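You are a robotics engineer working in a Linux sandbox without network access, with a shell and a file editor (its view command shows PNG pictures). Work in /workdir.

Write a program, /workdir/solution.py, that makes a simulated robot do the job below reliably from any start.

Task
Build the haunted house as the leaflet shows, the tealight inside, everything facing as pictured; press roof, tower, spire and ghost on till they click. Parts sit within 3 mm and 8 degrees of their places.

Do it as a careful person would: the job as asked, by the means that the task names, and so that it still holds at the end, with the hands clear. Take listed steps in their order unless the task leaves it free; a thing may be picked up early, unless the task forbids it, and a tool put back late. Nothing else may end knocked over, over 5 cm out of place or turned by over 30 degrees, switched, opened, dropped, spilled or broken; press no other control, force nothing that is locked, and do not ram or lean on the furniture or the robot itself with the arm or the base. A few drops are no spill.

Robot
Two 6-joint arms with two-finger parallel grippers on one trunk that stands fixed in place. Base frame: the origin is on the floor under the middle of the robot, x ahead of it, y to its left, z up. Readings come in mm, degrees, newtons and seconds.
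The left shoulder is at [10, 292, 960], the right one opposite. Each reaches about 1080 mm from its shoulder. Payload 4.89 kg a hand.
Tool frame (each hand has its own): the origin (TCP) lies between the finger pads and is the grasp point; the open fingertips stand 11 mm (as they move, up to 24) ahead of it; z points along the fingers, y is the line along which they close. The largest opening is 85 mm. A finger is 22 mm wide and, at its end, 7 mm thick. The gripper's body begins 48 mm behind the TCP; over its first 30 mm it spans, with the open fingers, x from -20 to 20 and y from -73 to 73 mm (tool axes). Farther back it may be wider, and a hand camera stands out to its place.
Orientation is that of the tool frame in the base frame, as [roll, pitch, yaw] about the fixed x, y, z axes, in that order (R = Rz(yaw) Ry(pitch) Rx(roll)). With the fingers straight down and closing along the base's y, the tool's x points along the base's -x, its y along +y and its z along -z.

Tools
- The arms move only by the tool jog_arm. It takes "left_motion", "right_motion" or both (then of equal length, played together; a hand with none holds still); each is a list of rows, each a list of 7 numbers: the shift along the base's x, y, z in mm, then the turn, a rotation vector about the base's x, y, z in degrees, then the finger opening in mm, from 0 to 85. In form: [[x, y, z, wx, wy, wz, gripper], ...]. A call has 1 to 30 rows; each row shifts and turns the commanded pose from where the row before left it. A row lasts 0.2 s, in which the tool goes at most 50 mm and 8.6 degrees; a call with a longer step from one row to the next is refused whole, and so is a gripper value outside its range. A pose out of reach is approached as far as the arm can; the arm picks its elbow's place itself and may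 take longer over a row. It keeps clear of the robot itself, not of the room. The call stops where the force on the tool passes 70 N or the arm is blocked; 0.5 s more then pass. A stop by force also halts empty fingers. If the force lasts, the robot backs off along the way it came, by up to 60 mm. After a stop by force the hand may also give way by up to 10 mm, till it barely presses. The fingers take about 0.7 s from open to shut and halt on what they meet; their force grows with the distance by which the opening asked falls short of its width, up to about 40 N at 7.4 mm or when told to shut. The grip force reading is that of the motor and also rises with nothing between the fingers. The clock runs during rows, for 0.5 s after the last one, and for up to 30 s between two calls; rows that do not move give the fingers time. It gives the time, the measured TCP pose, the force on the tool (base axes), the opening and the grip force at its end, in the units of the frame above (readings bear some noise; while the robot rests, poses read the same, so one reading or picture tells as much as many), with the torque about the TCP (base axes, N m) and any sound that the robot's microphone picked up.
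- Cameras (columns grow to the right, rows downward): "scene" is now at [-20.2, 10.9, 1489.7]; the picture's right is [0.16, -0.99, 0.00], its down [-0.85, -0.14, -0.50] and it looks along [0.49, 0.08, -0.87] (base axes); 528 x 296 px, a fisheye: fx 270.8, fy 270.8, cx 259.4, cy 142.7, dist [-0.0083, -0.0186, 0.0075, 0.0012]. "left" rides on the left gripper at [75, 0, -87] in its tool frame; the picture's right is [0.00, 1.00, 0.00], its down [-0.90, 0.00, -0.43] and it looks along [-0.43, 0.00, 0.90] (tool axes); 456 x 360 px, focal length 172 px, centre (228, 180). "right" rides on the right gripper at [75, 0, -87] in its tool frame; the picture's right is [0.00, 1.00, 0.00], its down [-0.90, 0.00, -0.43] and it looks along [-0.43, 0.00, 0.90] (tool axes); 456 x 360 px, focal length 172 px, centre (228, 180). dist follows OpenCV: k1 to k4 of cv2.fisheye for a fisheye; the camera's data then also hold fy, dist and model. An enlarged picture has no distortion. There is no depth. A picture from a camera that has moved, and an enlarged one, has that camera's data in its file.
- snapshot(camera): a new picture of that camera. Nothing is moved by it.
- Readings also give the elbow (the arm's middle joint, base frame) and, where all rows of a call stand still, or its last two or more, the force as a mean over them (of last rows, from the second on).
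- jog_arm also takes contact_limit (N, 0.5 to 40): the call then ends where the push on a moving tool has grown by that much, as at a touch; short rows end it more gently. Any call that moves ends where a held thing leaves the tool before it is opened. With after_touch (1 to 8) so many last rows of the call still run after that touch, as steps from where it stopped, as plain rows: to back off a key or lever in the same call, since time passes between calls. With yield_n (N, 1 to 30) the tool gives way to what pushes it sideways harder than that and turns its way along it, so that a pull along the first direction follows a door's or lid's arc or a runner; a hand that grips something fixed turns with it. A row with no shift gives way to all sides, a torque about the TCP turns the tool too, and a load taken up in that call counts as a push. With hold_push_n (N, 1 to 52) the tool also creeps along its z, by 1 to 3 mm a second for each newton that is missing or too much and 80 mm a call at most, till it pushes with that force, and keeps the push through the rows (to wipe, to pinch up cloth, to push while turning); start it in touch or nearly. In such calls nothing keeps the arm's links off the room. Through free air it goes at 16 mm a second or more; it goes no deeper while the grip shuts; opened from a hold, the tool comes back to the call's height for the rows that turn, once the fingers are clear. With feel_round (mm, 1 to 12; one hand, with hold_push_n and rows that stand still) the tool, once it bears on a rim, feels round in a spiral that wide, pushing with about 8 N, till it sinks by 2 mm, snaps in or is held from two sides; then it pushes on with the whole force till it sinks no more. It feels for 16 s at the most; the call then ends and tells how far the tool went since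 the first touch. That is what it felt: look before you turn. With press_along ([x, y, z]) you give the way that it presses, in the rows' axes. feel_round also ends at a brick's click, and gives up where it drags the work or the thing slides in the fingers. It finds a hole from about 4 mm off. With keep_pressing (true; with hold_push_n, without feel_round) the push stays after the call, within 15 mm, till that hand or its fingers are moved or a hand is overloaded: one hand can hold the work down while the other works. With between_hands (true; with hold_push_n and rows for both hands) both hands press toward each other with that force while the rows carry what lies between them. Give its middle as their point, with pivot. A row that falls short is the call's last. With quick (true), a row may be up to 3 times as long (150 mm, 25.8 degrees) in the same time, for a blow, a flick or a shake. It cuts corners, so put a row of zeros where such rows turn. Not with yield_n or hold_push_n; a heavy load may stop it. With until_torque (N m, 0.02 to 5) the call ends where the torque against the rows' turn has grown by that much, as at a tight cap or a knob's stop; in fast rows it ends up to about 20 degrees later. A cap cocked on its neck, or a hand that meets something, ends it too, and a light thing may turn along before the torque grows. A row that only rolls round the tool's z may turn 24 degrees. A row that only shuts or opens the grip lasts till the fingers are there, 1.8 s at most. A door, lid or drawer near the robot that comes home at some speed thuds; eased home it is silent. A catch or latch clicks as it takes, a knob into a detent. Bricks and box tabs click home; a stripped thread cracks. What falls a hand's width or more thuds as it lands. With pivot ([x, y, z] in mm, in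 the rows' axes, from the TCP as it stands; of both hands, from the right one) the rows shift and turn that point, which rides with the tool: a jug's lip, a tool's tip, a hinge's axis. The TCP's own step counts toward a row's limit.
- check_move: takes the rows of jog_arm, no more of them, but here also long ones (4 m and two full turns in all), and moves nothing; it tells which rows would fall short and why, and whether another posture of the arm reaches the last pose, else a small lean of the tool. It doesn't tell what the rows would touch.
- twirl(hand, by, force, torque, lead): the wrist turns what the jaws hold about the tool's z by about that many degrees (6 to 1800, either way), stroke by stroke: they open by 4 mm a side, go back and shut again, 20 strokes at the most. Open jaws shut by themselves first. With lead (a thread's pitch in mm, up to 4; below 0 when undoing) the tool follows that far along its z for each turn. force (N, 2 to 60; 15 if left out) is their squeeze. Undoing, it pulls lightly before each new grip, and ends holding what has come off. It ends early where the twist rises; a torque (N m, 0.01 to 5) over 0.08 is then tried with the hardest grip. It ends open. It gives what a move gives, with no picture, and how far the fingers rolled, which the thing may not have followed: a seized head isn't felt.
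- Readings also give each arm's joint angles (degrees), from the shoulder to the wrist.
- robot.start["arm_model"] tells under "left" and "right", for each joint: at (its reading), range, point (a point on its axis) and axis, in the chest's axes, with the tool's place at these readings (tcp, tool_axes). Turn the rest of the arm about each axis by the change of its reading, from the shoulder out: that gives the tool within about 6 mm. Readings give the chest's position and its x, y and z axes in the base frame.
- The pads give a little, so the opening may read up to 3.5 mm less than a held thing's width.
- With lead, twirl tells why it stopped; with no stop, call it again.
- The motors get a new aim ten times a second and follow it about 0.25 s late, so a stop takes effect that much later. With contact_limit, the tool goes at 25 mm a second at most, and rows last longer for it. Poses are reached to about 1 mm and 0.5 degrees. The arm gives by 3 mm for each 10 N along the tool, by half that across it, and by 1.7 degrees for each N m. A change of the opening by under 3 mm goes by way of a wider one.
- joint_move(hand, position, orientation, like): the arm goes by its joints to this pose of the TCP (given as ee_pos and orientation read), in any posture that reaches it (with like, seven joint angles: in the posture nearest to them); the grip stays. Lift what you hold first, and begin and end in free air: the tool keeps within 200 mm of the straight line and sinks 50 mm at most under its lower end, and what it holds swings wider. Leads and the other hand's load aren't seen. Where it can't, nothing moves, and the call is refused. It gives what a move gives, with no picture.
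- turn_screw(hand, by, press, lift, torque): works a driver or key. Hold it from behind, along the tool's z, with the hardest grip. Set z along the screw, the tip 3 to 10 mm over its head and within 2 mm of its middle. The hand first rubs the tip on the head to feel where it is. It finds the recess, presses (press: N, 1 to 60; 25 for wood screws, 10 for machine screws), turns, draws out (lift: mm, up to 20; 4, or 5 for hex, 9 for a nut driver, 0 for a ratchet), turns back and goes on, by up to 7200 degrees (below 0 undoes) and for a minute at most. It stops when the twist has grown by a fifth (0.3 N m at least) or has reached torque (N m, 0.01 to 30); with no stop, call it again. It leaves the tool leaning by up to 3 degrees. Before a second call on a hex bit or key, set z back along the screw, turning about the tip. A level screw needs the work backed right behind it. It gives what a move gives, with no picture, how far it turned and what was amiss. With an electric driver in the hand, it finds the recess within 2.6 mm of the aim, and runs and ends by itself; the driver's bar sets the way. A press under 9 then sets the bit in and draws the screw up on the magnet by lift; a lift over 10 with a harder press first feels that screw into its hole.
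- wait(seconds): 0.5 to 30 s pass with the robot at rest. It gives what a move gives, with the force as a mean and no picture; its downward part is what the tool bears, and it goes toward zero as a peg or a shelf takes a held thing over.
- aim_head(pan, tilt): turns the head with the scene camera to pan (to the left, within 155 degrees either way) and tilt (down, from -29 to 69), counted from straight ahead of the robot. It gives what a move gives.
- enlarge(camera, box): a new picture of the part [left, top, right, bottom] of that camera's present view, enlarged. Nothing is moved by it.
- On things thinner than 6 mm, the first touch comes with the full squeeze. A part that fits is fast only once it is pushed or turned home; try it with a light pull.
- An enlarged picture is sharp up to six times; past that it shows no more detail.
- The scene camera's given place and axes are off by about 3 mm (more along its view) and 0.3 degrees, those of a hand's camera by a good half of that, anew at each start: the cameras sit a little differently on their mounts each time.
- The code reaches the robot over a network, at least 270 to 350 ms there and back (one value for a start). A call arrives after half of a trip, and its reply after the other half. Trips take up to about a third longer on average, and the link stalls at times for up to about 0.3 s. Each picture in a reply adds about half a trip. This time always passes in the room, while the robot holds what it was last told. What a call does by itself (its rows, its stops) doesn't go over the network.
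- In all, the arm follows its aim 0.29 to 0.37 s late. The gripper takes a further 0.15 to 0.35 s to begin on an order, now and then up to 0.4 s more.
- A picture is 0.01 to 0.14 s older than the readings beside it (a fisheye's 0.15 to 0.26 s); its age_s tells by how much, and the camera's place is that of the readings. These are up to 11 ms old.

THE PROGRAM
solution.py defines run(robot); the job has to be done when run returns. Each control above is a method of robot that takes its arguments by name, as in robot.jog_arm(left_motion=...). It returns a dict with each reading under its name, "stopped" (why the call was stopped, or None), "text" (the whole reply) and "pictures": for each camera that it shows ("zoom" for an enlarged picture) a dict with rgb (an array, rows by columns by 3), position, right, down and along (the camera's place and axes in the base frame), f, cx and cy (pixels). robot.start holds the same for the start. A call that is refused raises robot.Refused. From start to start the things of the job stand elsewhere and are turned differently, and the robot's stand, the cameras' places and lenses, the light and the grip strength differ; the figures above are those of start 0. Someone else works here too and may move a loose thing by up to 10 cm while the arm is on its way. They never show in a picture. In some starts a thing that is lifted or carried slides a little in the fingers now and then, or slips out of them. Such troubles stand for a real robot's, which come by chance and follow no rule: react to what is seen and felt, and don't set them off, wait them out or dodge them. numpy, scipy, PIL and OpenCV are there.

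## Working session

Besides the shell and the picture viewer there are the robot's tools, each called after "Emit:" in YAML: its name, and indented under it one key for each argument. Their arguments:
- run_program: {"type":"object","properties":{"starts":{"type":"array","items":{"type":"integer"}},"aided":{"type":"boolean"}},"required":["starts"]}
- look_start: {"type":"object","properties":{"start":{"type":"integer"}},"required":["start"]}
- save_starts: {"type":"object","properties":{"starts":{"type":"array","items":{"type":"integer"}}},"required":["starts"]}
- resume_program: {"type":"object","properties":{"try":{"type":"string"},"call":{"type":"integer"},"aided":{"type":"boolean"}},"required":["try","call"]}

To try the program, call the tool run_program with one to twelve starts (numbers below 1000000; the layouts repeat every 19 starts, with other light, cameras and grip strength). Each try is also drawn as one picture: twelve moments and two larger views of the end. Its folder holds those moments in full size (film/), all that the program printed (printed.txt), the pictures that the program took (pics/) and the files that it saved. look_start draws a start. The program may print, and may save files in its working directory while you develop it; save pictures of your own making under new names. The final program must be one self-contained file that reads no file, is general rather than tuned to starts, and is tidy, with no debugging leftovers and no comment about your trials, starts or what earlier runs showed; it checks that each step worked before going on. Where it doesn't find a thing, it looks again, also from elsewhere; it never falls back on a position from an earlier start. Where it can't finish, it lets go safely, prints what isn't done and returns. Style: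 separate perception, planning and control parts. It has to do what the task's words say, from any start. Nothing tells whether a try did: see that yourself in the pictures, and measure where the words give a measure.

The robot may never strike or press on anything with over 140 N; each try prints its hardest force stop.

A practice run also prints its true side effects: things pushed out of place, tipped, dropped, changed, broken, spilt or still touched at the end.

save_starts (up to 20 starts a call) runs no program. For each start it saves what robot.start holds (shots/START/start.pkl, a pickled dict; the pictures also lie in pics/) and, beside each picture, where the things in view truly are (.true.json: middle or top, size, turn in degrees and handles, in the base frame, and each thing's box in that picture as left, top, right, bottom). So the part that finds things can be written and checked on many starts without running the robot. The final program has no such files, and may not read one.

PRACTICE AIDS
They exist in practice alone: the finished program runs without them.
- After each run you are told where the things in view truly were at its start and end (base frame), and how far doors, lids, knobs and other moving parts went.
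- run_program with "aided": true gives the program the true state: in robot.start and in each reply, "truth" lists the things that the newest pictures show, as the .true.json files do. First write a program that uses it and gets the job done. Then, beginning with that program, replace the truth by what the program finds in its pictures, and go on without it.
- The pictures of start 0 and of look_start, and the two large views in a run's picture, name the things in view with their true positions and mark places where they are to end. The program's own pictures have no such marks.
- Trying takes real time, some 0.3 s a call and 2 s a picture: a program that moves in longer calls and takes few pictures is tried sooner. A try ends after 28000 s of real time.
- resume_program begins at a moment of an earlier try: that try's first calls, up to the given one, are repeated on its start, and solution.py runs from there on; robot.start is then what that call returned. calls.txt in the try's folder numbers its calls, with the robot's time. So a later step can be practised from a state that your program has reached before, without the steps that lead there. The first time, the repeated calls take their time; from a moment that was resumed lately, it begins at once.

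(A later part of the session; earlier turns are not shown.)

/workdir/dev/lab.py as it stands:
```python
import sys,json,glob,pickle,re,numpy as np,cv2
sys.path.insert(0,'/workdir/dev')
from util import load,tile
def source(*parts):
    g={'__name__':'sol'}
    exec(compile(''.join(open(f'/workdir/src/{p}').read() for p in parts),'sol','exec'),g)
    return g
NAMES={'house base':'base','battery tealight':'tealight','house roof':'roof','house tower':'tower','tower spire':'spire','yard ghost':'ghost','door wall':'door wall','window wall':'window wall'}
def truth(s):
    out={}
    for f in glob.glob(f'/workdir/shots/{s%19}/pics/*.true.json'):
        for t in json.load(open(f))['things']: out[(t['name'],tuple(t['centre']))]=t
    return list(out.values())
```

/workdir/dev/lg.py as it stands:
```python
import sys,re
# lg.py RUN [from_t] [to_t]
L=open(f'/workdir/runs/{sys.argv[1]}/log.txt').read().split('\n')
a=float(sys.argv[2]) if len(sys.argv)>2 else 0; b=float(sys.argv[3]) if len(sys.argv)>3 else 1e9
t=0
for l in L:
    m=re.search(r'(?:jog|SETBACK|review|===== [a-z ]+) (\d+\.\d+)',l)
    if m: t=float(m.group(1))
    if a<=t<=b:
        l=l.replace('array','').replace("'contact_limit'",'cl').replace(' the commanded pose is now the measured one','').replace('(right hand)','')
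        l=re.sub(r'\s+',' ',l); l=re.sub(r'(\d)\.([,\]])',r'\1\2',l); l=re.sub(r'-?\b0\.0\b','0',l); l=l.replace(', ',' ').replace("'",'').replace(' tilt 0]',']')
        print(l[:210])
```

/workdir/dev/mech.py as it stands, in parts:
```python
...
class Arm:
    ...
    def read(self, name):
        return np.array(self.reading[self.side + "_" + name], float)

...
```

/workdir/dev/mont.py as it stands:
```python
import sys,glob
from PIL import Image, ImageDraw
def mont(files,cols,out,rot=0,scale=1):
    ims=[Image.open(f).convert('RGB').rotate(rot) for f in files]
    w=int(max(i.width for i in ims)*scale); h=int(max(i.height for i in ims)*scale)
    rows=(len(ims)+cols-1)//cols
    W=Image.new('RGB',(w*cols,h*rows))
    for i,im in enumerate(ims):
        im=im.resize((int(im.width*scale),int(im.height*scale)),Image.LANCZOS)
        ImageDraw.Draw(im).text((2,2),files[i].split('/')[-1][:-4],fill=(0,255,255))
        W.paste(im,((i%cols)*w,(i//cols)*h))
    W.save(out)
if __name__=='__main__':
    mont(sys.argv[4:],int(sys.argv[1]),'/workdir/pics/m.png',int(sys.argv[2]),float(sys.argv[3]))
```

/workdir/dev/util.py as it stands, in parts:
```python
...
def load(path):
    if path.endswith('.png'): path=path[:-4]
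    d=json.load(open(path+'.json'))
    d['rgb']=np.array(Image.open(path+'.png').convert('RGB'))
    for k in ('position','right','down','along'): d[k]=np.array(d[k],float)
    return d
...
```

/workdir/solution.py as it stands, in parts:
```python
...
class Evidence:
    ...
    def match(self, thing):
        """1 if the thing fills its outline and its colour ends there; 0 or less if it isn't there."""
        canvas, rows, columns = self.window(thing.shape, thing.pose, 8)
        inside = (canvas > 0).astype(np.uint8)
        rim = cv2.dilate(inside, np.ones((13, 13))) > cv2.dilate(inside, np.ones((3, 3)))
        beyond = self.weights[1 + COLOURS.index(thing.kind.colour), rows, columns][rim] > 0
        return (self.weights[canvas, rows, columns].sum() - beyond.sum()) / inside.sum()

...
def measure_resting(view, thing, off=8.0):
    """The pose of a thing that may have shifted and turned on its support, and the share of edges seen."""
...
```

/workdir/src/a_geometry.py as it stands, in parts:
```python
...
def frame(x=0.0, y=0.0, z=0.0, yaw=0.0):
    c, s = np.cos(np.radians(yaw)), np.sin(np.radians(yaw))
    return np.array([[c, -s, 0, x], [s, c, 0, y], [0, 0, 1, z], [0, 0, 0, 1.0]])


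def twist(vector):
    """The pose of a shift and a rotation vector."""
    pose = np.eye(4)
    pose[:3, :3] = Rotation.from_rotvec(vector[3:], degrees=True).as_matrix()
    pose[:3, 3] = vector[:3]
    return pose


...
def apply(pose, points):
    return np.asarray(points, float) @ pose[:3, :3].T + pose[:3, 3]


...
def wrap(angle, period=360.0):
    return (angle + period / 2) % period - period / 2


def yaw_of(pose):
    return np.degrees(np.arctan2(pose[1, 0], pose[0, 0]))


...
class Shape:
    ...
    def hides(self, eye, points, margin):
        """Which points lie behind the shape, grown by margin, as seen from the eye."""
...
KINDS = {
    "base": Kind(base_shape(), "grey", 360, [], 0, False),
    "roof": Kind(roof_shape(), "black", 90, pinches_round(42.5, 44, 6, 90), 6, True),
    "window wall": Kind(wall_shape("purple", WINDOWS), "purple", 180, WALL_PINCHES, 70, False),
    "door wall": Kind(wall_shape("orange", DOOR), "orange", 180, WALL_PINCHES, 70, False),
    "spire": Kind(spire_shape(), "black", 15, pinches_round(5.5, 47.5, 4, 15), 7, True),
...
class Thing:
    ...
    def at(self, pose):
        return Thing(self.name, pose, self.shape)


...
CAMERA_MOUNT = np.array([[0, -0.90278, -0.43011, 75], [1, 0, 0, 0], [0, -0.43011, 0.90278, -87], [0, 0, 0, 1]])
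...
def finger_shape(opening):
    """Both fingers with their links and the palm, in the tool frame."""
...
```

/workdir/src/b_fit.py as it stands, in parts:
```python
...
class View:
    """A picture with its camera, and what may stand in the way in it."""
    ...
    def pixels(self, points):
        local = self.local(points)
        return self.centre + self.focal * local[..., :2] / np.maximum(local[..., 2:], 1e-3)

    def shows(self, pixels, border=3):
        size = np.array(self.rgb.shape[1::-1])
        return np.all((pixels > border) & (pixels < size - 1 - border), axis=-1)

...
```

View /workdir/pics/m.png

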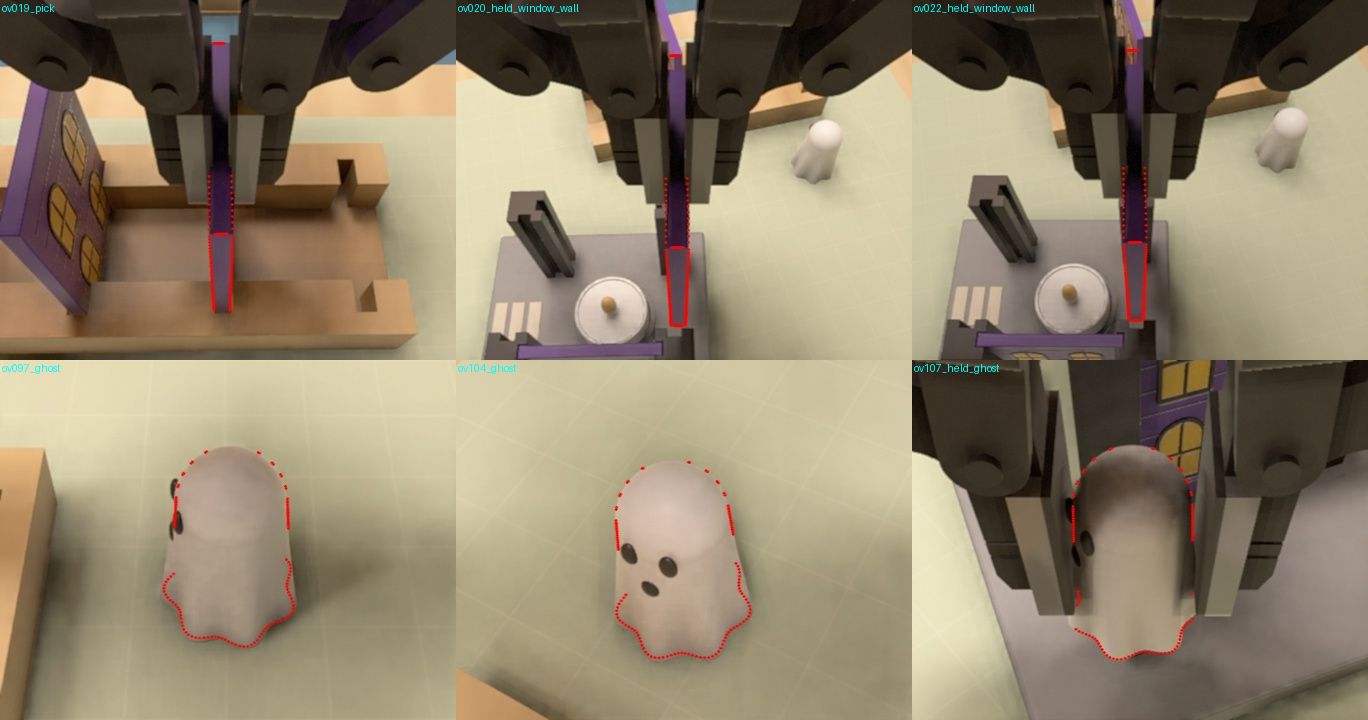

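```bash
cd /workdir && sed -n '8,10p' /tmp/l2; grep "rest base" /tmp/l2 | head -12; python3 dev/lg.py 016_start6 0 3000 | grep -v "^ aligned" > /tmp/l6; grep -n "=====\|SETBACK" /tmp/l6 | head -20; awk '/===== ghost/{f=1} f' /tmp/l6 | head -75;  python3 dev/mont.py 3 180 1 runs/016_start2/ov061* runs/016_start2/ov062* runs/016_start2/ov064* runs/016_start2/ov067* runs/016_start2/ov073* runs/016_start2/ov088*
```

```text
 rest base [771.8 -285.5 740.0 yaw -3.9] share 0.94 moved [-0.95 -0.75 0] -0.5 ov001 [([770.0 -286.0 780.0] -4.0 0)]
 fit calibrate [770.0 -285.9 739.8 yaw -3.9] share 0.94 change [-1.75 -0.48 -0.22 0 0 -0.07] ov002
calibrated [-0.05 -1.33 -0.04 0.18 -0.11 0.08] mat [772.0 -300.0] 739.78 leaflet [1029.0 -300.1 740.0 yaw 2.0] clutter 2
 rest base [771.8 -285.5 740.0 yaw -3.9] share 0.94 moved [-0.95 -0.75 0] -0.5 ov001 [([770.0 -286.0 780.0] -4.0 0)]
 rest base [770.3 -285.6 739.8 yaw -4.0] share 0.96 moved [0.31 0.22 0] -0.03 ov007 [([770.0 -286.0 780.0] -4.0 0)]
 rest base [769.9 -285.8 739.8 yaw -4.0] share 0.95 moved [-0.49 -0.11 0] -0.02 ov013 [([770.0 -286.0 780.0] -4.0 0)]
 rest base [769.7 -285.3 739.8 yaw -3.6] share 0.9 moved [-0.11 0.41 0] 0.33 ov019 [([770.0 -286.0 780.0] -4.0 0)]
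 rest base [768.9 -285.7 739.8 yaw -4.0] share 0.85 moved [-0.85 -0.39 0] -0.37 ov025 [([769.0 -286.0 780.0] -4.0 0)]
 rest base [768.5 -285.7 739.8 yaw -4.5] share 0.93 moved [-0.36 0.01 0] -0.5 ov031 [([769.0 -286.0 780.0] -5.0 0)]
 rest base [769.0 -286.3 739.8 yaw -4.1] share 0.93 moved [0.48 -0.55 0] 0.44 ov037 [([769.0 -286.0 780.0] -4.0 0)]
 rest base [768.6 -286.3 739.8 yaw -4.1] share 0.93 moved [-0.43 -0.02 0] 0.01 ov043 [([769.0 -286.0 780.0] -4.0 0)]
 rest base [768.3 -285.9 739.8 yaw -4.0] share 0.86 moved [-0.31 0.38 0] 0.11 ov049 [([768.0 -286.0 780.0] -4.0 0)]
 rest base [765.7 -285.4 739.8 yaw -3.2] share 1.0 moved [-2.58 0.51 0] 0.77 ov062 [([768.0 -286.0 780.0] -4.0 0)]
 rest base [764.6 -284.3 739.8 yaw -4.1] share 0.86 moved [-1.06 1.14 0] -0.93 ov064 [([767.0 -286.0 780.0] -4.0 0)]
 rest base [970.8 -463.0 739.8 yaw -175.2] share 0.53 moved [1.26 2.49 0] 0.4 ov084 [([971.0 -463.0 794.0] -172.0 11)]
11:===== tealight 81.1 calls None
24:===== window wall 156.3 calls None
38:===== window wall 212.8 calls None
52:===== window wall 272.5 calls None
66:===== door wall 331.4 calls None
83:===== roof 403.0 calls None
96:===== tower 452.6 calls None
109:===== spire 505.5 calls None
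122:===== ghost 556.0 calls None
130:!!! SETBACK 579.4 the ghost is not where it was
139:===== ghost 633.4 calls None
141:!!! SETBACK 657.7 the ghost is not where it was
150:===== ghost 705.5 calls None
170:!!! SETBACK 788.1 stopped in row 4 : it sank and bears again or is held from two sides;
175:!!! SETBACK 790.3 stopped in row 10 : the held thing left the tool;
220:===== ghost 1088.5 calls None
227:!!! SETBACK 1171.6 the ghost is not between the fingers
243:===== ghost 1266.4 calls None
247:!!! SETBACK 1301.8 the ghost is not where it was
299:===== ghost 1650.6 calls None
===== ghost 556.0 calls None
 rest ghost [599.4 -332.6 739.5 yaw -20.2] share 0.68 moved [-0.98 1.11 0] -12.44 ov053 [([599.0 -332.0 761.0] 136.0 0)]
 face [0 0 0 0 0 0 0]
 rest ghost [598.8 -333.0 739.5 yaw -18.3] share 0.64 moved [-0.64 -0.42 0] 1.88 ov054 [([599.0 -332.0 761.0] 136.0 0)]
 face [0 0 0 6.87 3.28 0 0]
 rest ghost [598.8 -332.4 739.5 yaw -16.7] share 0.66 moved [0 0.6 0] 1.65 ov055 [([599.0 -332.0 761.0] 136.0 0)]
 face [0 0 0 0 0 0 0]
 rest ghost [598.7 -332.5 739.5 yaw -12.2] share 0.45 moved [-0.02 -0.08 0] 4.51 ov056 [([599.0 -332.0 761.0] 136.0 0)]
!!! SETBACK 579.4 the ghost is not where it was
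== review 579.4 [ghost]
 standing base 0.73 [762.0 -261.6 739.5 yaw -142.5] 10.1s
 standing ghost 0.43 [745.9 -215.6 739.5 yaw 68.3] 0.3s
 lying ghost 0 [834.1 -193.0 742.4 yaw 95.0 tilt 40.6] [822.09 -198.96 757.98] 6.9s [ov057 ov058 ov059] [([599.0 -332.0 761.0] 136.0 0)]
 rest ghost [746.5 -215.4 739.5 yaw 56.7] share 0.89 moved [0.6 0.22 0] -11.56 ov060 [([599.0 -332.0 761.0] 136.0 0)]
 fit examine [746.5 -215.4 739.5 yaw 56.7] share 0.89 change [0.04 -0.01 0 0 0 0] ov061
 fit examine [834.1 -193.0 742.4 yaw 95.0 tilt 40.6] share 0 change [0 0 0 0 0 0] ov062
 examined ghost [732.39 -304.12 754.55] [746.5 -215.4 739.5 yaw 56.7]
===== ghost 633.4 calls None
 rest ghost [741.4 -212.7 739.5 yaw 37.1] share 0.33 moved [-5.13 2.72 0] -19.59 ov063 [([599.0 -332.0 761.0] 136.0 0)]
!!! SETBACK 657.7 the ghost is not where it was
== review 657.7 [ghost]
 standing base 0.73 [761.9 -261.4 739.5 yaw -142.5] 9.4s
 standing ghost 0.8 [598.6 -332.1 739.5 yaw -24.8] 0.2s
 lying ghost 0.5 [598.8 -330.0 740.6 yaw 9.3 tilt 4.7] [598.82 -331.64 761.07] 3.7s [ov064 ov065 ov066] [([599.0 -332.0 761.0] 136.0 0)]
 rest ghost [597.7 -332.7 739.5 yaw -26.5] share 0.48 moved [-0.91 -0.56 0] -1.63 ov067 [([599.0 -332.0 761.0] 136.0 0)]
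 fit examine [598.6 -332.4 739.5 yaw -20.5] share 0.69 change [0.73 0.6 0 0 0 5.92] ov068
 fit examine [597.3 -330.7 739.5 yaw 11.7 tilt 4.4] share 0.47 change [-1.63 -0.55 -0.98 -0.66 2.78 2.19] ov069
 examined ghost [594.68 -348.4 754.55] [598.6 -332.4 739.5 yaw -20.5]
===== ghost 705.5 calls None
 rest ghost [598.8 -332.8 739.5 yaw -16.5] share 0.58 moved [0.16 -0.37 0] 4.01 ov070 [([599.0 -332.0 761.0] 136.0 0)]
 face [0 0 0 0 0 0 0]
 rest ghost [599.4 -332.5 739.5 yaw -21.4] share 0.67 moved [0.59 0.32 0] -4.9 ov071 [([599.0 -332.0 761.0] 136.0 0)]
 face [0 0 0 0 0 0 0]
 rest ghost [598.7 -333.2 739.5 yaw -18.2] share 0.66 moved [-0.69 -0.73 0] 3.26 ov072 [([599.0 -332.0 761.0] 136.0 0)]
 face [0 0 0 7.02 3.28 0 0]
 rest ghost [598.7 -332.7 739.5 yaw -18.2] share 0.71 moved [0.01 0.49 0] -0.02 ov073 [([599.0 -332.0 761.0] 136.0 0)]
 face [0 0 5.17 21.07 5.21 0 0]
 plan seat ghost 3.2s (tool ([ 599 -333 774 -0 0 -44]) 25 42 to ([ 703 -269 784 0 0 37]) tilt 0)
 jog 744.6 {cl: 5} [600.4 -333.0 774.7 yaw -43.9 tilt 0.5] [-0.2 0.4 -0.2] 41.7 []
 rest ghost [599.2 -333.1 739.5 yaw 133.7] share 0.58 moved [0.51 -0.32 0] -2.36 ov074 [([599.0 -332.0 761.0] 136.0 0)]
 fit pick [599.0 -333.1 739.5 yaw 133.7] share 0.51 change [0.11 0.14 0 0 0 -0.01] ov075
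 route 0.3s [[598.0 -333.0 841.0] [703.0 -269.0 841.0] [703.0 -269.0 809.0]]
 held ghost share 0.43 slid [0.08 -0.38 0.05 -0.01 0.01 -0.02] ov076 [704.14 -271.82 794.02] [([703.0 -271.0 795.0] -141.0 1)]
 rest base [760.9 -261.4 739.5 yaw -142.6] share 0.88 moved [-1.44 -0.05 0] 0.36 ov077 [([761.0 -260.0 780.0] -143.0 0)]
 jog 774.0 {cl: 5} [701.4 -269.0 791.5 yaw 39.7 tilt 0.3] [0 0.4 1.4] 25.0 TOUCH []
 held ghost share 0.65 slid [0.06 -0.24 0.01 -0.03 0.03 -0.02] ov078 [700.71 -270.2 795.53] [([700.0 -270.0 796.0] -141.0 0)]
 rest base [761.1 -260.9 739.5 yaw -142.9] share 0.91 moved [0.25 0.51 0] -0.36 ov079 [([761.0 -260.0 780.0] -143.0 0)]
 jog 788.1 {cl: 5} [702.8 -266.7 789.7 yaw 39.2 tilt 0.3] [0.1 -0.1 0.7] 25.0 TOUCH []
!!! SETBACK 788.1 stopped in row 4 : it sank and bears again or is held from two sides;
 jog 790.3 {hold_push_n: 10 feel_round: 4 press_along: [0 0 -1]} [702.5 -267.1 783.6 yaw 39.2 tilt 0.3] [0.3 -0.3 0.2] 25.0 TOUCH [the right tool went since the first touch: [-0.2 -0.1 -0.7] heard: snap stopped
 held ghost share 0.71 slid [0.03 -0.07 0.01 0 0.01 -0.02] ov080 [702.19 -268.38 769.84] [([701.0 -268.0 771.0] -141.0 0)]
 plan mat ghost 0.2s (tool ([ 702 -267 784 0 -0 39]) 25 42 to ([ 877 -391 774 0 -1 39]) tilt 0)
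 route 0.3s [[702.0 -267.0 924.0] [877.0 -391.0 924.0] [877.0 -391.0 794.0]]
!!! SETBACK 790.3 stopped in row 10 : the held thing left the tool;
 jog 794.5 {} [702.6 -266.0 917.2 yaw 39.2 tilt 0.4] [-0.8 0.1 -0.1] 0.2 TOUCH [stopped in row 10 : the held thing left the tool;]
 release clicked True [([690.0 -265.0 867.0] 46.0 96)]
== review 802.0 [ghost]
 standing base 0.02 [698.7 -267.4 739.5 yaw -121.6] 9.0s
 standing ghost -0.01 [743.4 -334.2 739.5 yaw -3.1] 0.1s
 lying ghost -1.0 [702.0 -268.4 749.3 yaw -143.2 tilt 0.4] [702.19 -268.38 769.84] 0.0s [ov081 ov082 ov083] [([692.0 -236.0 867.0] 28.0 96)]
 rest ghost [743.4 -334.2 739.5 yaw -3.1] share 0 moved [0 0 0] 0 ov084 [([692.0 -236.0 867.0] 28.0 96)]
 fit examine [743.4 -334.2 739.5 yaw -3.1] share 0 change [0 0 0 0 0 0] ov085
 examined ghost [695.34 -228.7 754.55] False
 standing ghost 0.59 [677.3 -266.4 739.5 yaw -3.1] 0.2s
 lying ghost 0.16 [672.1 -266.6 835.2 yaw 115.4 tilt 131.7] [681.71 -254.59 821.56] 7.9s [ov086 ov087 ov088] [([692.0 -236.0 867.0] 28.0 96)]
 rest ghost [677.3 -266.4 739.5 yaw -3.1] share 0 moved [0 0 0] 0 ov089 [([692.0 -236.0 867.0] 28.0 96)]
 fit examine [675.6 -267.6 739.5 yaw -3.1] share 0.83 change [-1.63 -1.28 0 0 0 0] ov090
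 fit examine [670.2 -266.5 839.3 yaw 109.4 tilt 142.4] share 0.31 change [2.62 0.87 -3.55 7.91 -7.39 1.33] ov091
 examined ghost [695.54 -324.96 754.55] False
 standing ghost 0.49 [725.9 -300.8 739.5 yaw -18.6] 0.3s
 lying ghost 0.02 [774.1 -254.9 818.6 yaw -26.1 tilt 71.3] [760.05 -268.37 825.21] 6.5s [ov092 ov093 ov094] [([692.0 -236.0 867.0] 28.0 96)]
 rest ghost [727.4 -299.8 739.5 yaw 1.6] share 0.9 moved [1.46 1.08 0] 20.22 ov095 [([692.0 -236.0 867.0] 28.0 96)]
 fit examine [727.8 -301.8 739.5 yaw 1.4] share 0.57 change [0.3 -2.09 0 0 0 -0.17] ov096
 fit examine [776.9 -254.1 820.2 yaw -27.5 tilt 71.4] share 0.56 change [2.67 0.54 -1.93 -1.06 -1.13 0] ov097
 examined ghost [757.54 -309.53 754.55] False
```

View /workdir/pics/m.png

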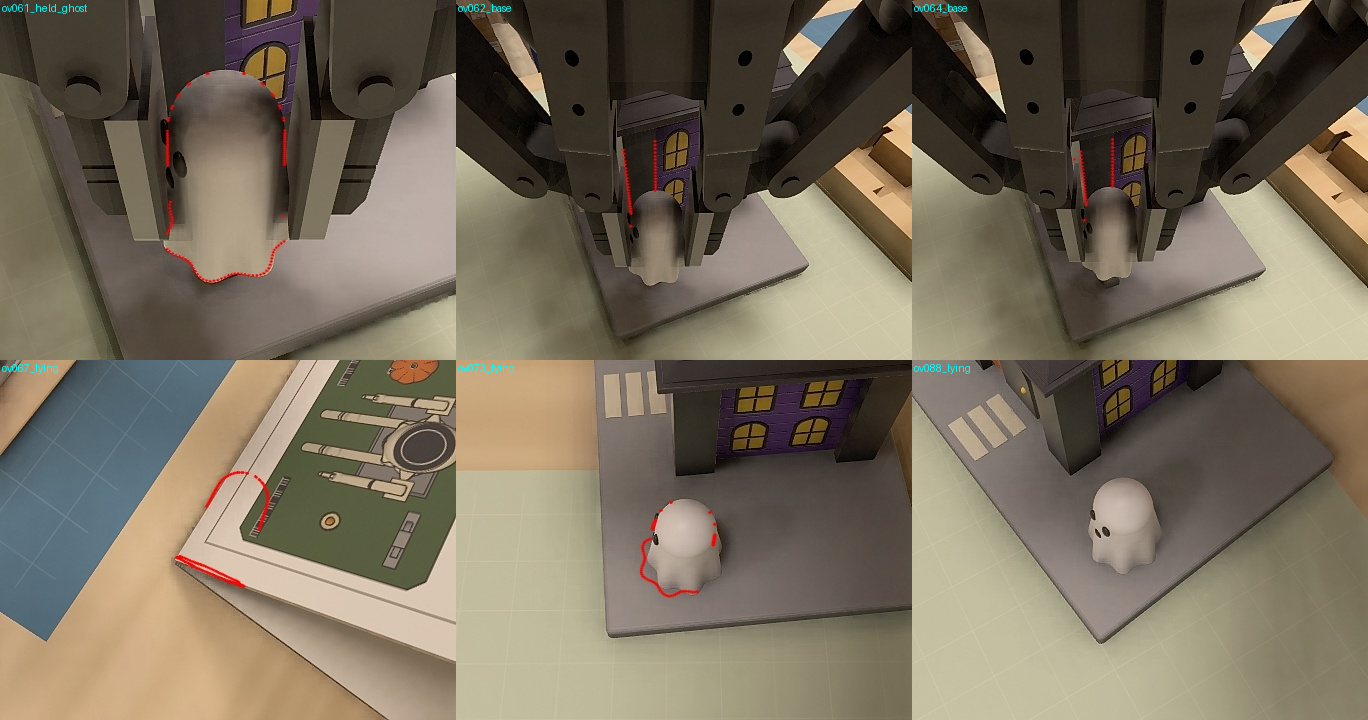

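```bash
cd /workdir && python3 dev/lg.py 016_start3 0 3000 | grep -v "^ aligned" > /tmp/l3; awk '/===== tealight/{f=1} /===== window/{f=0} f' /tmp/l3 | head -40; awk '/===== ghost/{f=1} f' /tmp/l3 | head -8;  python3 dev/lg.py 016_start5 0 3000 | awk '/===== ghost/{f=1} f' | head -32; sed -n 66,83p /tmp/l6; cat dev/util.py; python3 - <<'E'
import pickle
for s in range(19):
    d=pickle.load(open(f'/workdir/shots/{s}/start.pkl','rb')); print(s,d['right_ee_pos'],d['left_ee_pos'],d['head pan, tilt'] if 'head pan, tilt' in d else '')
E
```

```text
===== tealight 85.6 calls None
 plan seat tealight 1.8s (tool ([534 4 769 0 0 45]) 37.5 54.5 to ([ 540 -270 779 0 0 -29]) tilt 0)
 rest tealight [536.1 2.7 739.7 yaw 0] share 0.91 moved [2.2 -1.12 0] 0 ov003 [([536.0 3.0 757.0] 10.0 0)]
 plan seat tealight 1.5s (tool ([536 3 769 -0 -0 45]) 37.5 54.5 to ([ 540 -270 779 0 0 -29]) tilt 0)
 jog 106.8 {cl: 5} [535.6 3.9 772.2 yaw 44.7 tilt 0.2] [-1.5 0.1 0.4] 53.8 []
 rest tealight [537.3 0 739.7 yaw 0] share 0.02 moved [1.2 -2.62 0] 0 ov004 [([460.0 23.0 757.0] 11.0 0)]
!!! SETBACK 106.8 the tealight is not where it was
 release clicked False None
== review 114.8 [tealight]
 standing base 0.84 [560.8 -254.0 739.7 yaw 60.8] 4.8s
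 standing tealight 0.84 [459.2 22.7 739.7 yaw 0] 0.1s
 lying tealight 0.76 [459.6 23.4 740.9 yaw -176.9 tilt 1.5] [459.68 22.93 757.87] 3.7s [ov005 ov006 ov007] [([460.0 23.0 757.0] 11.0 0)]
 rest tealight [459.7 22.8 739.7 yaw 0] share 0.96 moved [0.5 0.17 0] 0 ov008 [([460.0 23.0 757.0] 11.0 0)]
 fit examine [459.5 22.7 739.7 yaw 0] share 0.94 change [-0.18 -0.1 0 0 0 0] ov009
 fit examine [459.5 22.7 739.8 yaw -176.9 tilt 0.1] share 0.93 change [0.19 0.67 -1.07 1.55 -0.01 0] ov010
 examined tealight [458.95 21.21 754.67] [459.5 22.7 739.7 yaw 0]
===== tealight 160.2 calls None
 plan seat tealight 1.5s (tool ([459 23 769 0 0 75]) 37.5 54.5 to ([ 540 -270 779 0 0 -29]) tilt 0)
 rest tealight [459.4 23.0 739.7 yaw 0] share 0.93 moved [-0.06 0.29 0] 0 ov011 [([460.0 23.0 757.0] 11.0 0)]
 plan seat tealight 1.7s (tool ([459 23 769 -0 -0 60]) 37.5 54.5 to ([ 540 -270 779 0 0 -29]) tilt 0)
 jog 180.7 {cl: 5} [459.9 25.0 771.6 yaw 59.8 tilt 0.1] [-0.2 0.7 0.3] 54.3 []
 rest tealight [459.4 23.3 739.7 yaw 0] share 0.85 moved [-0.03 0.26 0] 0 ov012 [([460.0 23.0 757.0] 11.0 0)]
 fit pick [459.5 22.9 739.7 yaw 0] share 0.78 change [0.13 -0.41 0 0 0 0] ov013
 route 0.3s [[459.0 21.0 875.0] [542.0 -270.0 875.0] [542.0 -270.0 800.0]]
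 held tealight share 0.73 slid [0.09 -0.01 0.03 0.02 -0.08 0] ov014 [542.66 -266.76 787.93] [([543.0 -266.0 788.0] -78.0 0)]
 rest base [560.9 -254.1 739.7 yaw 61.2] share 0.95 moved [0.11 0.06 0] -0.02 ov015 [([561.0 -253.0 780.0] 61.0 0)]
 jog 217.9 {cl: 5} [541.9 -270.5 779.0 yaw -28.4 tilt 0.5] [-0.1 0.9 1.1] 37.4 TOUCH []
 release clicked False [([542.0 -271.0 767.0] -78.0 0)]
 fit check_seat [541.6 -271.2 750.3 yaw -88.8 tilt 0.2] share 0.93 change [0.98 0.98 0.59 -0.13 0.14 0] ov016
===== ghost 630.6 calls None
 rest ghost [728.5 -147.9 739.7 yaw 35.7] share 0.45 moved [1.03 -1.1 0] 10.92 ov059 [([729.0 -148.0 761.0] -53.0 0)]
!!! SETBACK 634.8 the ghost is not where it was
== review 634.8 [ghost]
 standing base 0.71 [561.7 -256.5 739.7 yaw 60.9] 12.7s
 standing ghost 0.5 [790.7 67.8 739.7 yaw 3.1] 0.4s
 lying ghost 0.15 [790.4 94.8 740.8 yaw -28.5 tilt 64.4] [789.35 76.28 749.71] 8.6s [ov060 ov061 ov062] [([729.0 -148.0 761.0] -53.0 0)]
 rest ghost [792.7 66.6 739.7 yaw -14.0] share 0.42 moved [2.02 -1.21 0] -17.13 ov063 [([729.0 -148.0 761.0] -53.0 0)]
===== ghost 538.7 calls None
 rest ghost [684.0 -496.9 740.1 yaw 10.7] share 0.61 moved [1.15 1.62 0] 12.24 ov051 [([684.0 -497.0 761.0] 4.0 0)]
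 face [0 0 0 0 0 0 0]
 rest ghost [684.3 -498.0 740.1 yaw 5.6] share 0.82 moved [0.36 -1.1 0] -5.05 ov052 [([684.0 -497.0 761.0] 4.0 0)]
 face [0 0 0 0 0 0 0]
 rest ghost [683.7 -497.0 740.1 yaw 7.8] share 0.63 moved [-0.59 0.94 0] 2.14 ov053 [([684.0 -497.0 761.0] 4.0 0)]
 face [1.42 0.9 0 0 0 0 0]
 rest ghost [683.6 -495.5 740.1 yaw 8.0] share 0.43 moved [-0.14 1.5 0] 0.21 ov054 [([684.0 -497.0 761.0] 4.0 0)]
!!! SETBACK 569.3 the ghost is not where it was
== review 569.3 [ghost]
 standing base 0.84 [788.3 -236.3 740.1 yaw -163.8] 10.0s
 standing ghost 0.92 [683.6 -497.4 740.1 yaw 3.1] 0.2s
 lying ghost 0.65 [682.8 -495.7 739.3 yaw 48.0 tilt 3.5] [683.47 -496.79 759.79] 5.0s [ov055 ov056 ov057] [([684.0 -497.0 761.0] 4.0 0)]
 rest ghost [684.2 -497.5 740.1 yaw 3.4] share 0.8 moved [0.57 -0.11 0] 0.31 ov058 [([684.0 -497.0 761.0] 4.0 0)]
 fit examine [684.2 -497.4 740.1 yaw 3.6] share 0.82 change [0.04 0.12 0 0 0 0.19] ov059
 fit examine [684.4 -497.3 740.1 yaw 54.2 tilt 0.5] share 0.84 change [-0.08 -2.23 0.98 -3.6 0.61 6.17] ov060
 examined ghost [680.73 -498.35 755.08] [684.2 -497.4 740.1 yaw 3.6]
===== ghost 616.4 calls None
 rest ghost [684.2 -497.8 740.1 yaw 5.3] share 0.78 moved [-0.03 -0.36 0] 1.74 ov061 [([684.0 -497.0 761.0] 4.0 0)]
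 face [0 0 0 0 0 0 0]
 rest ghost [684.5 -496.9 740.1 yaw 4.3] share 0.78 moved [0.33 0.86 0] -1.06 ov062 [([684.0 -497.0 761.0] 4.0 0)]
 face [0.34 0 0 0 0 0 0.6]
 rest ghost [683.5 -497.0 740.1 yaw 7.0] share 0.67 moved [-1.01 -0.11 0] 2.69 ov063 [([684.0 -497.0 761.0] 4.0 0)]
 face [1.75 1.16 0 0 0 0 0]
 rest ghost [684.4 -497.3 740.1 yaw 2.8] share 0.65 moved [0.83 -0.24 0] -4.21 ov064 [([684.0 -497.0 761.0] 4.0 0)]
 face [0.9 0.22 0 0 0 0 0.49]
 rest ghost [684.2 -497.7 740.1 yaw 2.7] share 0.81 moved [-0.14 -0.48 0] -0.06 ov065 [([684.0 -497.0 761.0] 4.0 0)]
 face [0 0 0 0 0 0 0]
 rest ghost [683.7 -497.6 740.1 yaw 3.8] share 0.64 moved [-0.55 0.14 0] 1.08 ov066 [([684.0 -497.0 761.0] 4.0 0)]
 face [0 0 0 0 0 0 0]
!!! SETBACK 666.9 the ghosts face is not in sight
== review 666.9 []
===== door wall 331.4 calls None
 plan seat door wall 0.2s (tool ([741 -88 817 0 0 90]) 5 22 to ([ 770 -228 824 0 0 36]) tilt 0)
 rest door wall [738.8 -88.4 742.5 yaw -89.9] share 0.93 moved [-1.71 -0.3 0] -0.05 ov027 [([739.0 -88.0 778.0] -90.0 0)]
 plan seat door wall 0.3s (tool ([739 -88 817 -0 0 90]) 5 22 to ([ 770 -228 824 0 0 36]) tilt 0)
 jog 347.4 {cl: 5} [736.9 -87.3 819.9 yaw 89.7 tilt 0.3] [0.4 0.3 0.5] 22.4 []
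 rest door wall [738.6 -88.4 742.5 yaw -90.4] share 0.81 moved [-0.19 0 0] -0.44 ov028 [([739.0 -88.0 778.0] -90.0 0)]
 fit pick [738.5 -88.4 742.5 yaw -90.6] share 0.62 change [0 -0.15 0 0 0 -0.23] ov029
 route 0.1s [[740.0 -89.0 883.0] [770.0 -229.0 912.0] [770.0 -229.0 912.0]]
 held door wall share 0.92 slid [2.07 -0.56 -2.23 -0.07 2.07 -0.71] ov030 [765.87 -231.46 875.01] [([768.0 -229.0 873.0] -143.0 0)]
 rest base [764.2 -260.7 739.5 yaw -143.3] share 0.88 moved [-0.08 0.4 0] 0.55 ov031 [([764.0 -260.0 780.0] -143.0 0)]
 jog 372.4 {cl: 5} [770.5 -227.5 893.2 yaw 36.7 tilt 1.9] [0.5 -0.1 1.5] 5.0 TOUCH []
 held door wall share 0.99 slid [-2.96 -0.12 3.06 0 -2.17 -0.14] ov032 [773.07 -226.56 870.02] [([772.0 -226.0 871.0] -143.0 2)]
 rest base [764.6 -260.8 739.5 yaw -143.2] share 0.86 moved [0.37 -0.15 0] 0.03 ov033 [([764.0 -260.0 780.0] -143.0 0)]
 jog 393.8 {cl: 5} [768.6 -228.1 826.4 yaw 36.7] [-0.1 -1.2 0.3] 5.0 []
 jog 395.6 {cl: 5} [768.5 -227.9 824.2 yaw 36.7] [0.1 0.1 0.6] 5.0 TOUCH []
 release clicked False [([769.0 -227.0 785.0] -143.0 0)]
 fit check_seat [769.4 -227.7 749.7 yaw -143.2 tilt 0.4] share 1.0 change [0.36 -0.71 0.17 -0.19 0.37 0] ov034
===== roof 403.0 calls None
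import json,numpy as np,cv2,glob
from PIL import Image
def load(path):
    if path.endswith('.png'): path=path[:-4]
    d=json.load(open(path+'.json'))
    d['rgb']=np.array(Image.open(path+'.png').convert('RGB'))
    for k in ('position','right','down','along'): d[k]=np.array(d[k],float)
    return d
def proj(p,X):
    R=np.array([p['right'],p['down'],p['along']])
    c=(np.asarray(X,float)-p['position'])@R.T
    return np.stack([p['cx']+p['f']*c[...,0]/c[...,2],p['cy']+p['f']*c[...,1]/c[...,2]],-1)
def rect(p,o,ax,ay,rx,ry,s=5,grid=10):
    xs=np.arange(rx[0],rx[1],1/s); ys=np.arange(ry[1],ry[0],-1/s)
    X=np.array(o)+xs[None,:,None]*np.array(ax)+ys[:,None,None]*np.array(ay)
    uv=(proj(p,X)-0.5).astype(np.float32)
    im=cv2.remap(p['rgb'],uv[...,0],uv[...,1],cv2.INTER_CUBIC)
    im=(255*(im/255.)**0.6).astype(np.uint8)
    ov=im.copy()
    for x in range(int(np.ceil(rx[0]/grid))*grid,int(rx[1]),grid):
        u=int(round((x-rx[0])*s)); cv2.line(ov,(u,0),(u,im.shape[0]),(0,255,255),1); cv2.putText(im,str(x),(u+1,10),0,0.35,(255,255,0))
    for y in range(int(np.ceil(ry[0]/grid))*grid,int(ry[1]),grid):
        v=int(round((ry[1]-y)*s)); cv2.line(ov,(0,v),(im.shape[1],v),(0,255,255),1); cv2.putText(im,str(y),(0,v-1),0,0.35,(255,255,0))
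    return cv2.addWeighted(im,0.75,ov,0.25,0)
def axes(yaw):
    a=np.radians(yaw); return np.array([np.cos(a),np.sin(a),0]),np.array([-np.sin(a),np.cos(a),0])
def tile(ims,cols,out='/workdir/pics/m.png'):
    w=max(i.shape[1] for i in ims); h=max(i.shape[0] for i in ims); rows=(len(ims)+cols-1)//cols
    W=np.zeros((h*rows,w*cols,3),np.uint8)
    for k,i in enumerate(ims): W[(k//cols)*h:(k//cols)*h+i.shape[0],(k%cols)*w:(k%cols)*w+i.shape[1]]=i
    Image.fromarray(W).save(out)
def proj_any(p,X):
    if 'dist' not in p: return proj(p,X)
    R=np.array([p['right'],p['down'],p['along']])
    c=(np.asarray(X,float)-p['position'])@R.T
    r=np.hypot(c[...,0],c[...,1]); th=np.arctan2(r,c[...,2]); k=p['dist']
    td=th*(1+k[0]*th**2+k[1]*th**4+k[2]*th**6+k[3]*th**8)
    return np.stack([p['cx']+p['f']*td*c[...,0]/r,p['cy']+p['fy']*td*c[...,1]/r],-1)
0 [480.1, -411.2, 1037.3] [645.0, 46.1, 1012.3] [9.4, 59.9]
1 [528.7, -426.9, 1011.1] [558.9, 40.1, 1046.9] [-22.2, 46.9]
2 [562.7, -408.6, 1041.2] [560.3, 20.8, 1051.8] [-20.3, 44.4]
3 [355.1, -434.0, 1013.5] [560.2, -19.3, 1080.3] [-27.7, 51.3]
4 [515.3, -564.7, 1089.4] [556.7, -63.0, 1068.1] [-19.7, 43.8]
5 [615.5, -418.0, 995.1] [644.9, 51.2, 1009.7] [-22.0, 55.6]
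6 [400.7, -392.1, 1075.2] [436.6, 500.8, 1018.7] [-21.3, 46.0]
7 [495.9, -420.3, 1089.9] [559.3, 34.9, 1047.6] [-42.4, 36.8]
8 [351.2, -522.8, 1034.1] [468.0, -76.5, 1048.2] [-28.5, 49.3]
9 [437.1, -443.3, 1036.6] [558.2, -49.1, 1038.9] [-20.9, 45.4]
10 [472.0, -421.9, 1095.2] [559.5, 33.2, 1091.6] [-22.9, 46.7]
11 [434.9, -353.8, 1081.0] [558.6, 46.3, 1092.9] [-20.0, 47.9]
12 [540.3, -426.2, 1062.4] [559.9, 23.9, 1035.2] [-35.2, 50.3]
13 [408.2, -384.4, 1062.2] [557.2, 59.2, 1043.5] [-21.9, 45.4]
14 [402.4, -390.3, 1039.6] [560.0, -23.4, 1023.4] [-22.4, 48.5]
15 [416.7, -374.9, 1080.7] [631.1, 63.8, 989.9] [-19.6, 48.2]
16 [440.2, -525.1, 1042.5] [554.3, -81.6, 1026.5] [-51.4, 29.4]
17 [458.6, -322.2, 1052.5] [620.8, 89.6, 1026.0] [-20.7, 46.3]
18 [421.1, -370.0, 1067.6] [559.8, 22.7, 1041.4] [-15.4, 60.0]
```

```bash
cd /workdir/dev && cat > t5.py <<'E'
from lab import *
globals().update({k:v for k,v in source('a_geometry.py','b_fit.py','c_colour.py').items() if k!='__name__'})
def calib(run):
    L=open(f'/workdir/runs/{run}/log.txt').read()
    m=re.search(r'fit calibrate \[(\S+) (\S+) (\S+) yaw (\S+) .*\ncalibrated (\[.*?\])',L)
    return frame(*map(float,m.groups()[:4])), twist(np.array(eval(m.group(5))))
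def pics(run): return sorted(glob.glob(f'/workdir/runs/{run}/pics/*_zoom.png'))
if __name__=='__main__':
  rows=[]
  for run in ['015_start0','016_start2','016_start3','016_start5','016_start6']:
    B,C=calib(run)
    for f in pics(run)[5:10]:
        v=View(load(f),C); e=apply(inv(B),v.eye)
        for ax,sg in itertools.product((0,1),(1,-1)):
            half=(78,62)[ax]; along=np.linspace(-45,45,60)
            # profile across the edge, on the plane z=10
            offs=np.arange(-4,10,0.1)
            P=np.zeros((len(offs),len(along),3)); P[...,ax]=sg*(half+offs[:,None]); P[...,1-ax]=along; P[...,2]=10
            W=apply(B,P.reshape(-1,3)); px=v.pixels(W).reshape(len(offs),-1,2).astype(np.float32)
            vis=~KINDS['base'].shape.hides(e,P[45]+[0,0,0.5],0.5)&v.shows(px[45])
            if vis.sum()<20: continue
            prof=np.median(cv2.remap(v.image,px[...,0],px[...,1],cv2.INTER_LINEAR)[:,vis],axis=1)
            sl=norm(np.gradient(prof,axis=0),axis=1)/(prof.mean(1)+25)*10
            pk=[(round(offs[i],1),round(sl[i],2)) for i in range(1,len(sl)-1) if sl[i]>sl[i-1] and sl[i]>=sl[i+1] and sl[i]>0.05]
            t=(sg*e[ax]-half)/(e[2]-10)
            rows.append((round(t,2),ax,round(10*t/(1+10/(e[2]-10)),1),[(float(a),round(float(b),2)) for a,b in sorted(pk,key=lambda p:-p[1])[:3]]))
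  for r in sorted(rows)[::2]: print(*r)
E
python3 t5.py
```

```text
-1.4 1 -13.3 [(-1.7, 0.17), (-2.2, 0.16), (-1.2, 0.16)]
-1.32 1 -12.5 [(-1.5, 0.24), (-1.0, 0.22), (-0.4, 0.15)]
-1.17 1 -11.0 [(-1.6, 0.27), (-1.4, 0.26), (-2.6, 0.12)]
-1.0 1 -9.4 [(-1.6, 0.27), (-1.9, 0.25), (-1.4, 0.23)]
-0.93 1 -8.9 [(-3.6, 0.21), (-3.3, 0.21), (-1.6, 0.19)]
-0.88 1 -8.5 [(-1.8, 0.18), (-1.3, 0.17), (-0.1, 0.11)]
-0.86 0 -8.2 [(-1.6, 0.18), (-1.3, 0.18), (-1.0, 0.18)]
-0.84 0 -8.1 [(-1.7, 0.31), (-1.3, 0.31), (-0.6, 0.24)]
-0.82 0 -7.8 [(-1.1, 0.4), (-1.9, 0.2), (-2.2, 0.15)]
-0.74 1 -7.1 [(-0.5, 0.27), (-0.1, 0.26), (-0.8, 0.24)]
-0.69 0 -6.6 [(-1.3, 0.37), (-1.7, 0.26), (-0.5, 0.21)]
-0.65 0 -6.3 [(-1.2, 0.34), (-1.6, 0.28), (-2.1, 0.14)]
-0.64 0 -6.1 [(-0.7, 0.31), (-1.1, 0.3), (-1.5, 0.24)]
-0.61 1 -5.8 [(-0.6, 0.15), (-0.4, 0.15), (-0.1, 0.15)]
-0.59 0 -5.7 [(-1.0, 0.19), (-0.6, 0.18), (-1.3, 0.17)]
-0.57 1 -5.5 [(-0.8, 0.26), (-1.2, 0.24), (-0.2, 0.19)]
-0.55 0 -5.3 [(-0.7, 0.29), (-1.0, 0.26), (-0.1, 0.2)]
-0.51 0 -4.9 [(-0.7, 0.43), (-1.9, 0.11)]
-0.48 0 -4.6 [(-0.9, 0.35), (-2.3, 0.11)]
-0.46 0 -4.4 [(-0.6, 0.29), (-0.9, 0.27), (-0.4, 0.27)]
-0.45 1 -4.3 [(0.5, 0.16), (3.1, 0.12), (3.5, 0.12)]
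-0.41 0 -3.9 [(-0.6, 0.26)]
-0.39 1 -3.7 [(-0.4, 0.24), (-0.9, 0.18), (-3.7, 0.16)]
-0.37 0 -3.5 [(-0.3, 0.28), (-1.5, 0.13)]
-0.34 1 -3.2 [(1.2, 0.14), (1.8, 0.14), (1.4, 0.13)]
-0.31 0 -2.9 [(-0.6, 0.39), (-0.4, 0.35), (-0.9, 0.27)]
-0.27 1 -2.6 [(-0.4, 0.37), (-0.1, 0.29), (0.2, 0.2)]
-0.23 1 -2.2 [(-0.2, 0.33), (-1.7, 0.21), (-0.9, 0.17)]
-0.18 0 -1.7 [(-0.4, 0.24), (-0.1, 0.24), (-1.5, 0.19)]
-0.17 0 -1.6 [(-0.2, 0.28), (0.6, 0.15), (-1.8, 0.14)]
-0.16 1 -1.6 [(-0.4, 0.35), (-1.6, 0.15), (-3.6, 0.11)]
-0.15 0 -1.4 [(-0.3, 0.4), (1.4, 0.13), (-1.8, 0.11)]
-0.08 0 -0.7 [(-0.1, 0.4), (-1.5, 0.18), (3.2, 0.08)]
-0.06 0 -0.5 [(0.0, 0.52), (-1.3, 0.18), (-1.8, 0.14)]
-0.03 0 -0.3 [(-1.5, 0.24), (-1.2, 0.24), (1.8, 0.22)]
-0.02 0 -0.2 [(-0.2, 0.37), (0.1, 0.36), (-1.4, 0.15)]
0.0 0 0.0 [(0.0, 0.31), (-1.0, 0.24), (-1.3, 0.23)]
0.01 0 0.1 [(-1.1, 0.4), (0.0, 0.39), (1.6, 0.19)]
0.03 0 0.3 [(0.3, 0.78), (-0.7, 0.38), (-0.4, 0.27)]
0.06 1 0.6 [(0.7, 0.27), (0.5, 0.26), (-0.7, 0.12)]
0.08 1 0.7 [(-0.6, 0.47), (-1.0, 0.43), (-1.4, 0.39)]
0.1 1 0.9 [(-0.7, 0.42), (-1.0, 0.4), (0.9, 0.33)]
0.16 0 1.5 [(-0.1, 0.55), (1.4, 0.49), (4.5, 0.14)]
0.23 0 2.2 [(1.7, 0.75), (1.4, 0.71), (0.2, 0.53)]
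0.25 0 2.4 [(0.2, 0.56), (1.8, 0.54), (-0.5, 0.39)]
0.29 1 2.8 [(1.9, 0.83), (0.0, 0.5), (0.4, 0.48)]
0.32 1 3.1 [(2.4, 0.85), (-0.2, 0.63), (0.0, 0.63)]
0.36 1 3.4 [(2.8, 0.6), (0.5, 0.46), (-0.3, 0.28)]
0.46 1 4.4 [(3.7, 1.03), (0.7, 0.55), (2.3, 0.09)]
0.65 1 6.1 [(5.0, 0.92), (4.7, 0.89), (0.7, 0.47)]
```

```bash
cd /workdir/dev && cat > cases.py <<'E'
from t5 import *
def matcher(run):
    P=pics(run); small=np.array([cv2.resize((255*(cv2.imread(f)/255.)**0.7),(38,30),interpolation=cv2.INTER_AREA) for f in P])
    def m(ov):
        im=cv2.resize(cv2.imread(glob.glob(f'/workdir/runs/{run}/{ov}_*')[0]).astype(float),(38,30),interpolation=cv2.INTER_AREA)
        return P[np.median(np.abs(small-im).reshape(len(P),-1),axis=1).argmin()]
    return m
if __name__=='__main__':
  out=[]
  for run in ['015_start0','016_start1','016_start2','016_start3','016_start5','016_start6']:
    m=matcher(run); B,C=calib(run)
    for l in open(f'/workdir/runs/{run}/log.txt'):
        r=re.match(r'  rest (.*?) \[(\S+) (\S+) (\S+) yaw (\S+) tilt 0.0\] share (\S+) .* (ov\d+) (.*)',l)
        if r and eval(r.group(8)):
            c,yaw,tilt=eval(r.group(8))[0]; p=list(map(float,r.groups()[1:5]))
            if norm(np.array(c[:2])-p[:2])<3 and tilt==0 and abs(c[2]-{'ghost':761}.get(r.group(1),c[2]))<1: out.append((run,r.group(1),m(r.group(7)),C,p,(c,yaw),float(r.group(6))))
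  pickle.dump(out,open('/tmp/cases.pkl','wb')); print(len(out))
E
python3 cases.py
cat > t6.py <<'E'
from t5 import *
import collections
cases=pickle.load(open('/tmp/cases.pkl','rb'))
def fingers(v):
    return [Thing('fingers',v.given@inv(CAMERA_MOUNT),finger_shape(85))]
rng=np.random.default_rng(0)
for k in (1,2,3,4):
  R=collections.defaultdict(list)
  for run,name,f,C,p,(c,yaw),share in cases:
    if name not in ('ghost','tealight','door wall'): continue
    v=View(load(f),C)
    lum=v.image.mean(2,keepdims=True); v.image=lum+k*cv2.GaussianBlur(v.image-lum,(0,0),0.01 if k==1 else 0.8)
    true=frame(c[0],c[1],p[2],yaw); th=Thing(name,true@frame(*rng.uniform(-2,2,2),0,rng.uniform(-20,20)*(name=='ghost')))
    pose,s=measure_resting(v,th,8 if name=='ghost' else 4)
    _,s0=measure_resting(v,th.at(th.pose@frame(0,30)),8)
    R[name].append((s,norm(pose[:2,3]-c[:2]),abs(wrap(yaw_of(pose)-yaw,360/7))*(name=='ghost'),s0))
  for n,r in R.items():
    r=np.array(r); print(k,n,len(r),'share',np.percentile(r[:,0],[0,10,50]).round(2),'err',np.percentile(r[:,1],[50,90,100]).round(2),'yaw',np.percentile(r[:,2],[50,90,100]).round(1),'absent',np.percentile(r[:,3],[50,90,100]).round(2))
E
python3 t6.py
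```

```text
263
1 tealight 14 share [0.73 0.75 0.86] err [0.65 1.02 1.35] yaw [0. 0. 0.] absent [0.11 0.19 0.24]
1 door wall 12 share [0.75 0.79 0.83] err [0.57 1.   1.06] yaw [0. 0. 0.] absent [0.22 0.29 0.35]
1 ghost 88 share [0.46 0.56 0.68] err [0.68 1.09 2.68] yaw [ 1.1  3.7 20.6] absent [0.15 0.22 0.28]
2 tealight 14 share [0.75 0.77 0.86] err [0.65 1.02 1.34] yaw [0. 0. 0.] absent [0.11 0.17 0.19]
2 door wall 12 share [0.76 0.8  0.84] err [0.61 1.01 1.06] yaw [0. 0. 0.] absent [0.22 0.28 0.29]
2 ghost 88 share [0.47 0.56 0.7 ] err [0.63 1.02 2.05] yaw [ 1.2  4.5 11.3] absent [0.14 0.27 0.3 ]
3 tealight 14 share [0.66 0.77 0.87] err [0.64 1.02 1.32] yaw [0. 0. 0.] absent [0.14 0.22 0.25]
3 door wall 12 share [0.76 0.81 0.86] err [0.67 1.01 1.05] yaw [0. 0. 0.] absent [0.22 0.32 0.4 ]
3 ghost 88 share [0.47 0.59 0.7 ] err [0.61 1.   2.69] yaw [ 1.1  5.3 10.5] absent [0.17 0.26 0.48]
4 tealight 14 share [0.68 0.76 0.87] err [0.64 1.02 1.32] yaw [0. 0. 0.] absent [0.13 0.23 0.25]
4 door wall 12 share [0.78 0.82 0.87] err [0.68 1.02 1.05] yaw [0. 0. 0.] absent [0.24 0.3  0.32]
4 ghost 88 share [0.44 0.59 0.7 ] err [0.58 0.99 2.73] yaw [ 1.2  3.8 11.5] absent [0.15 0.26 0.35]
```

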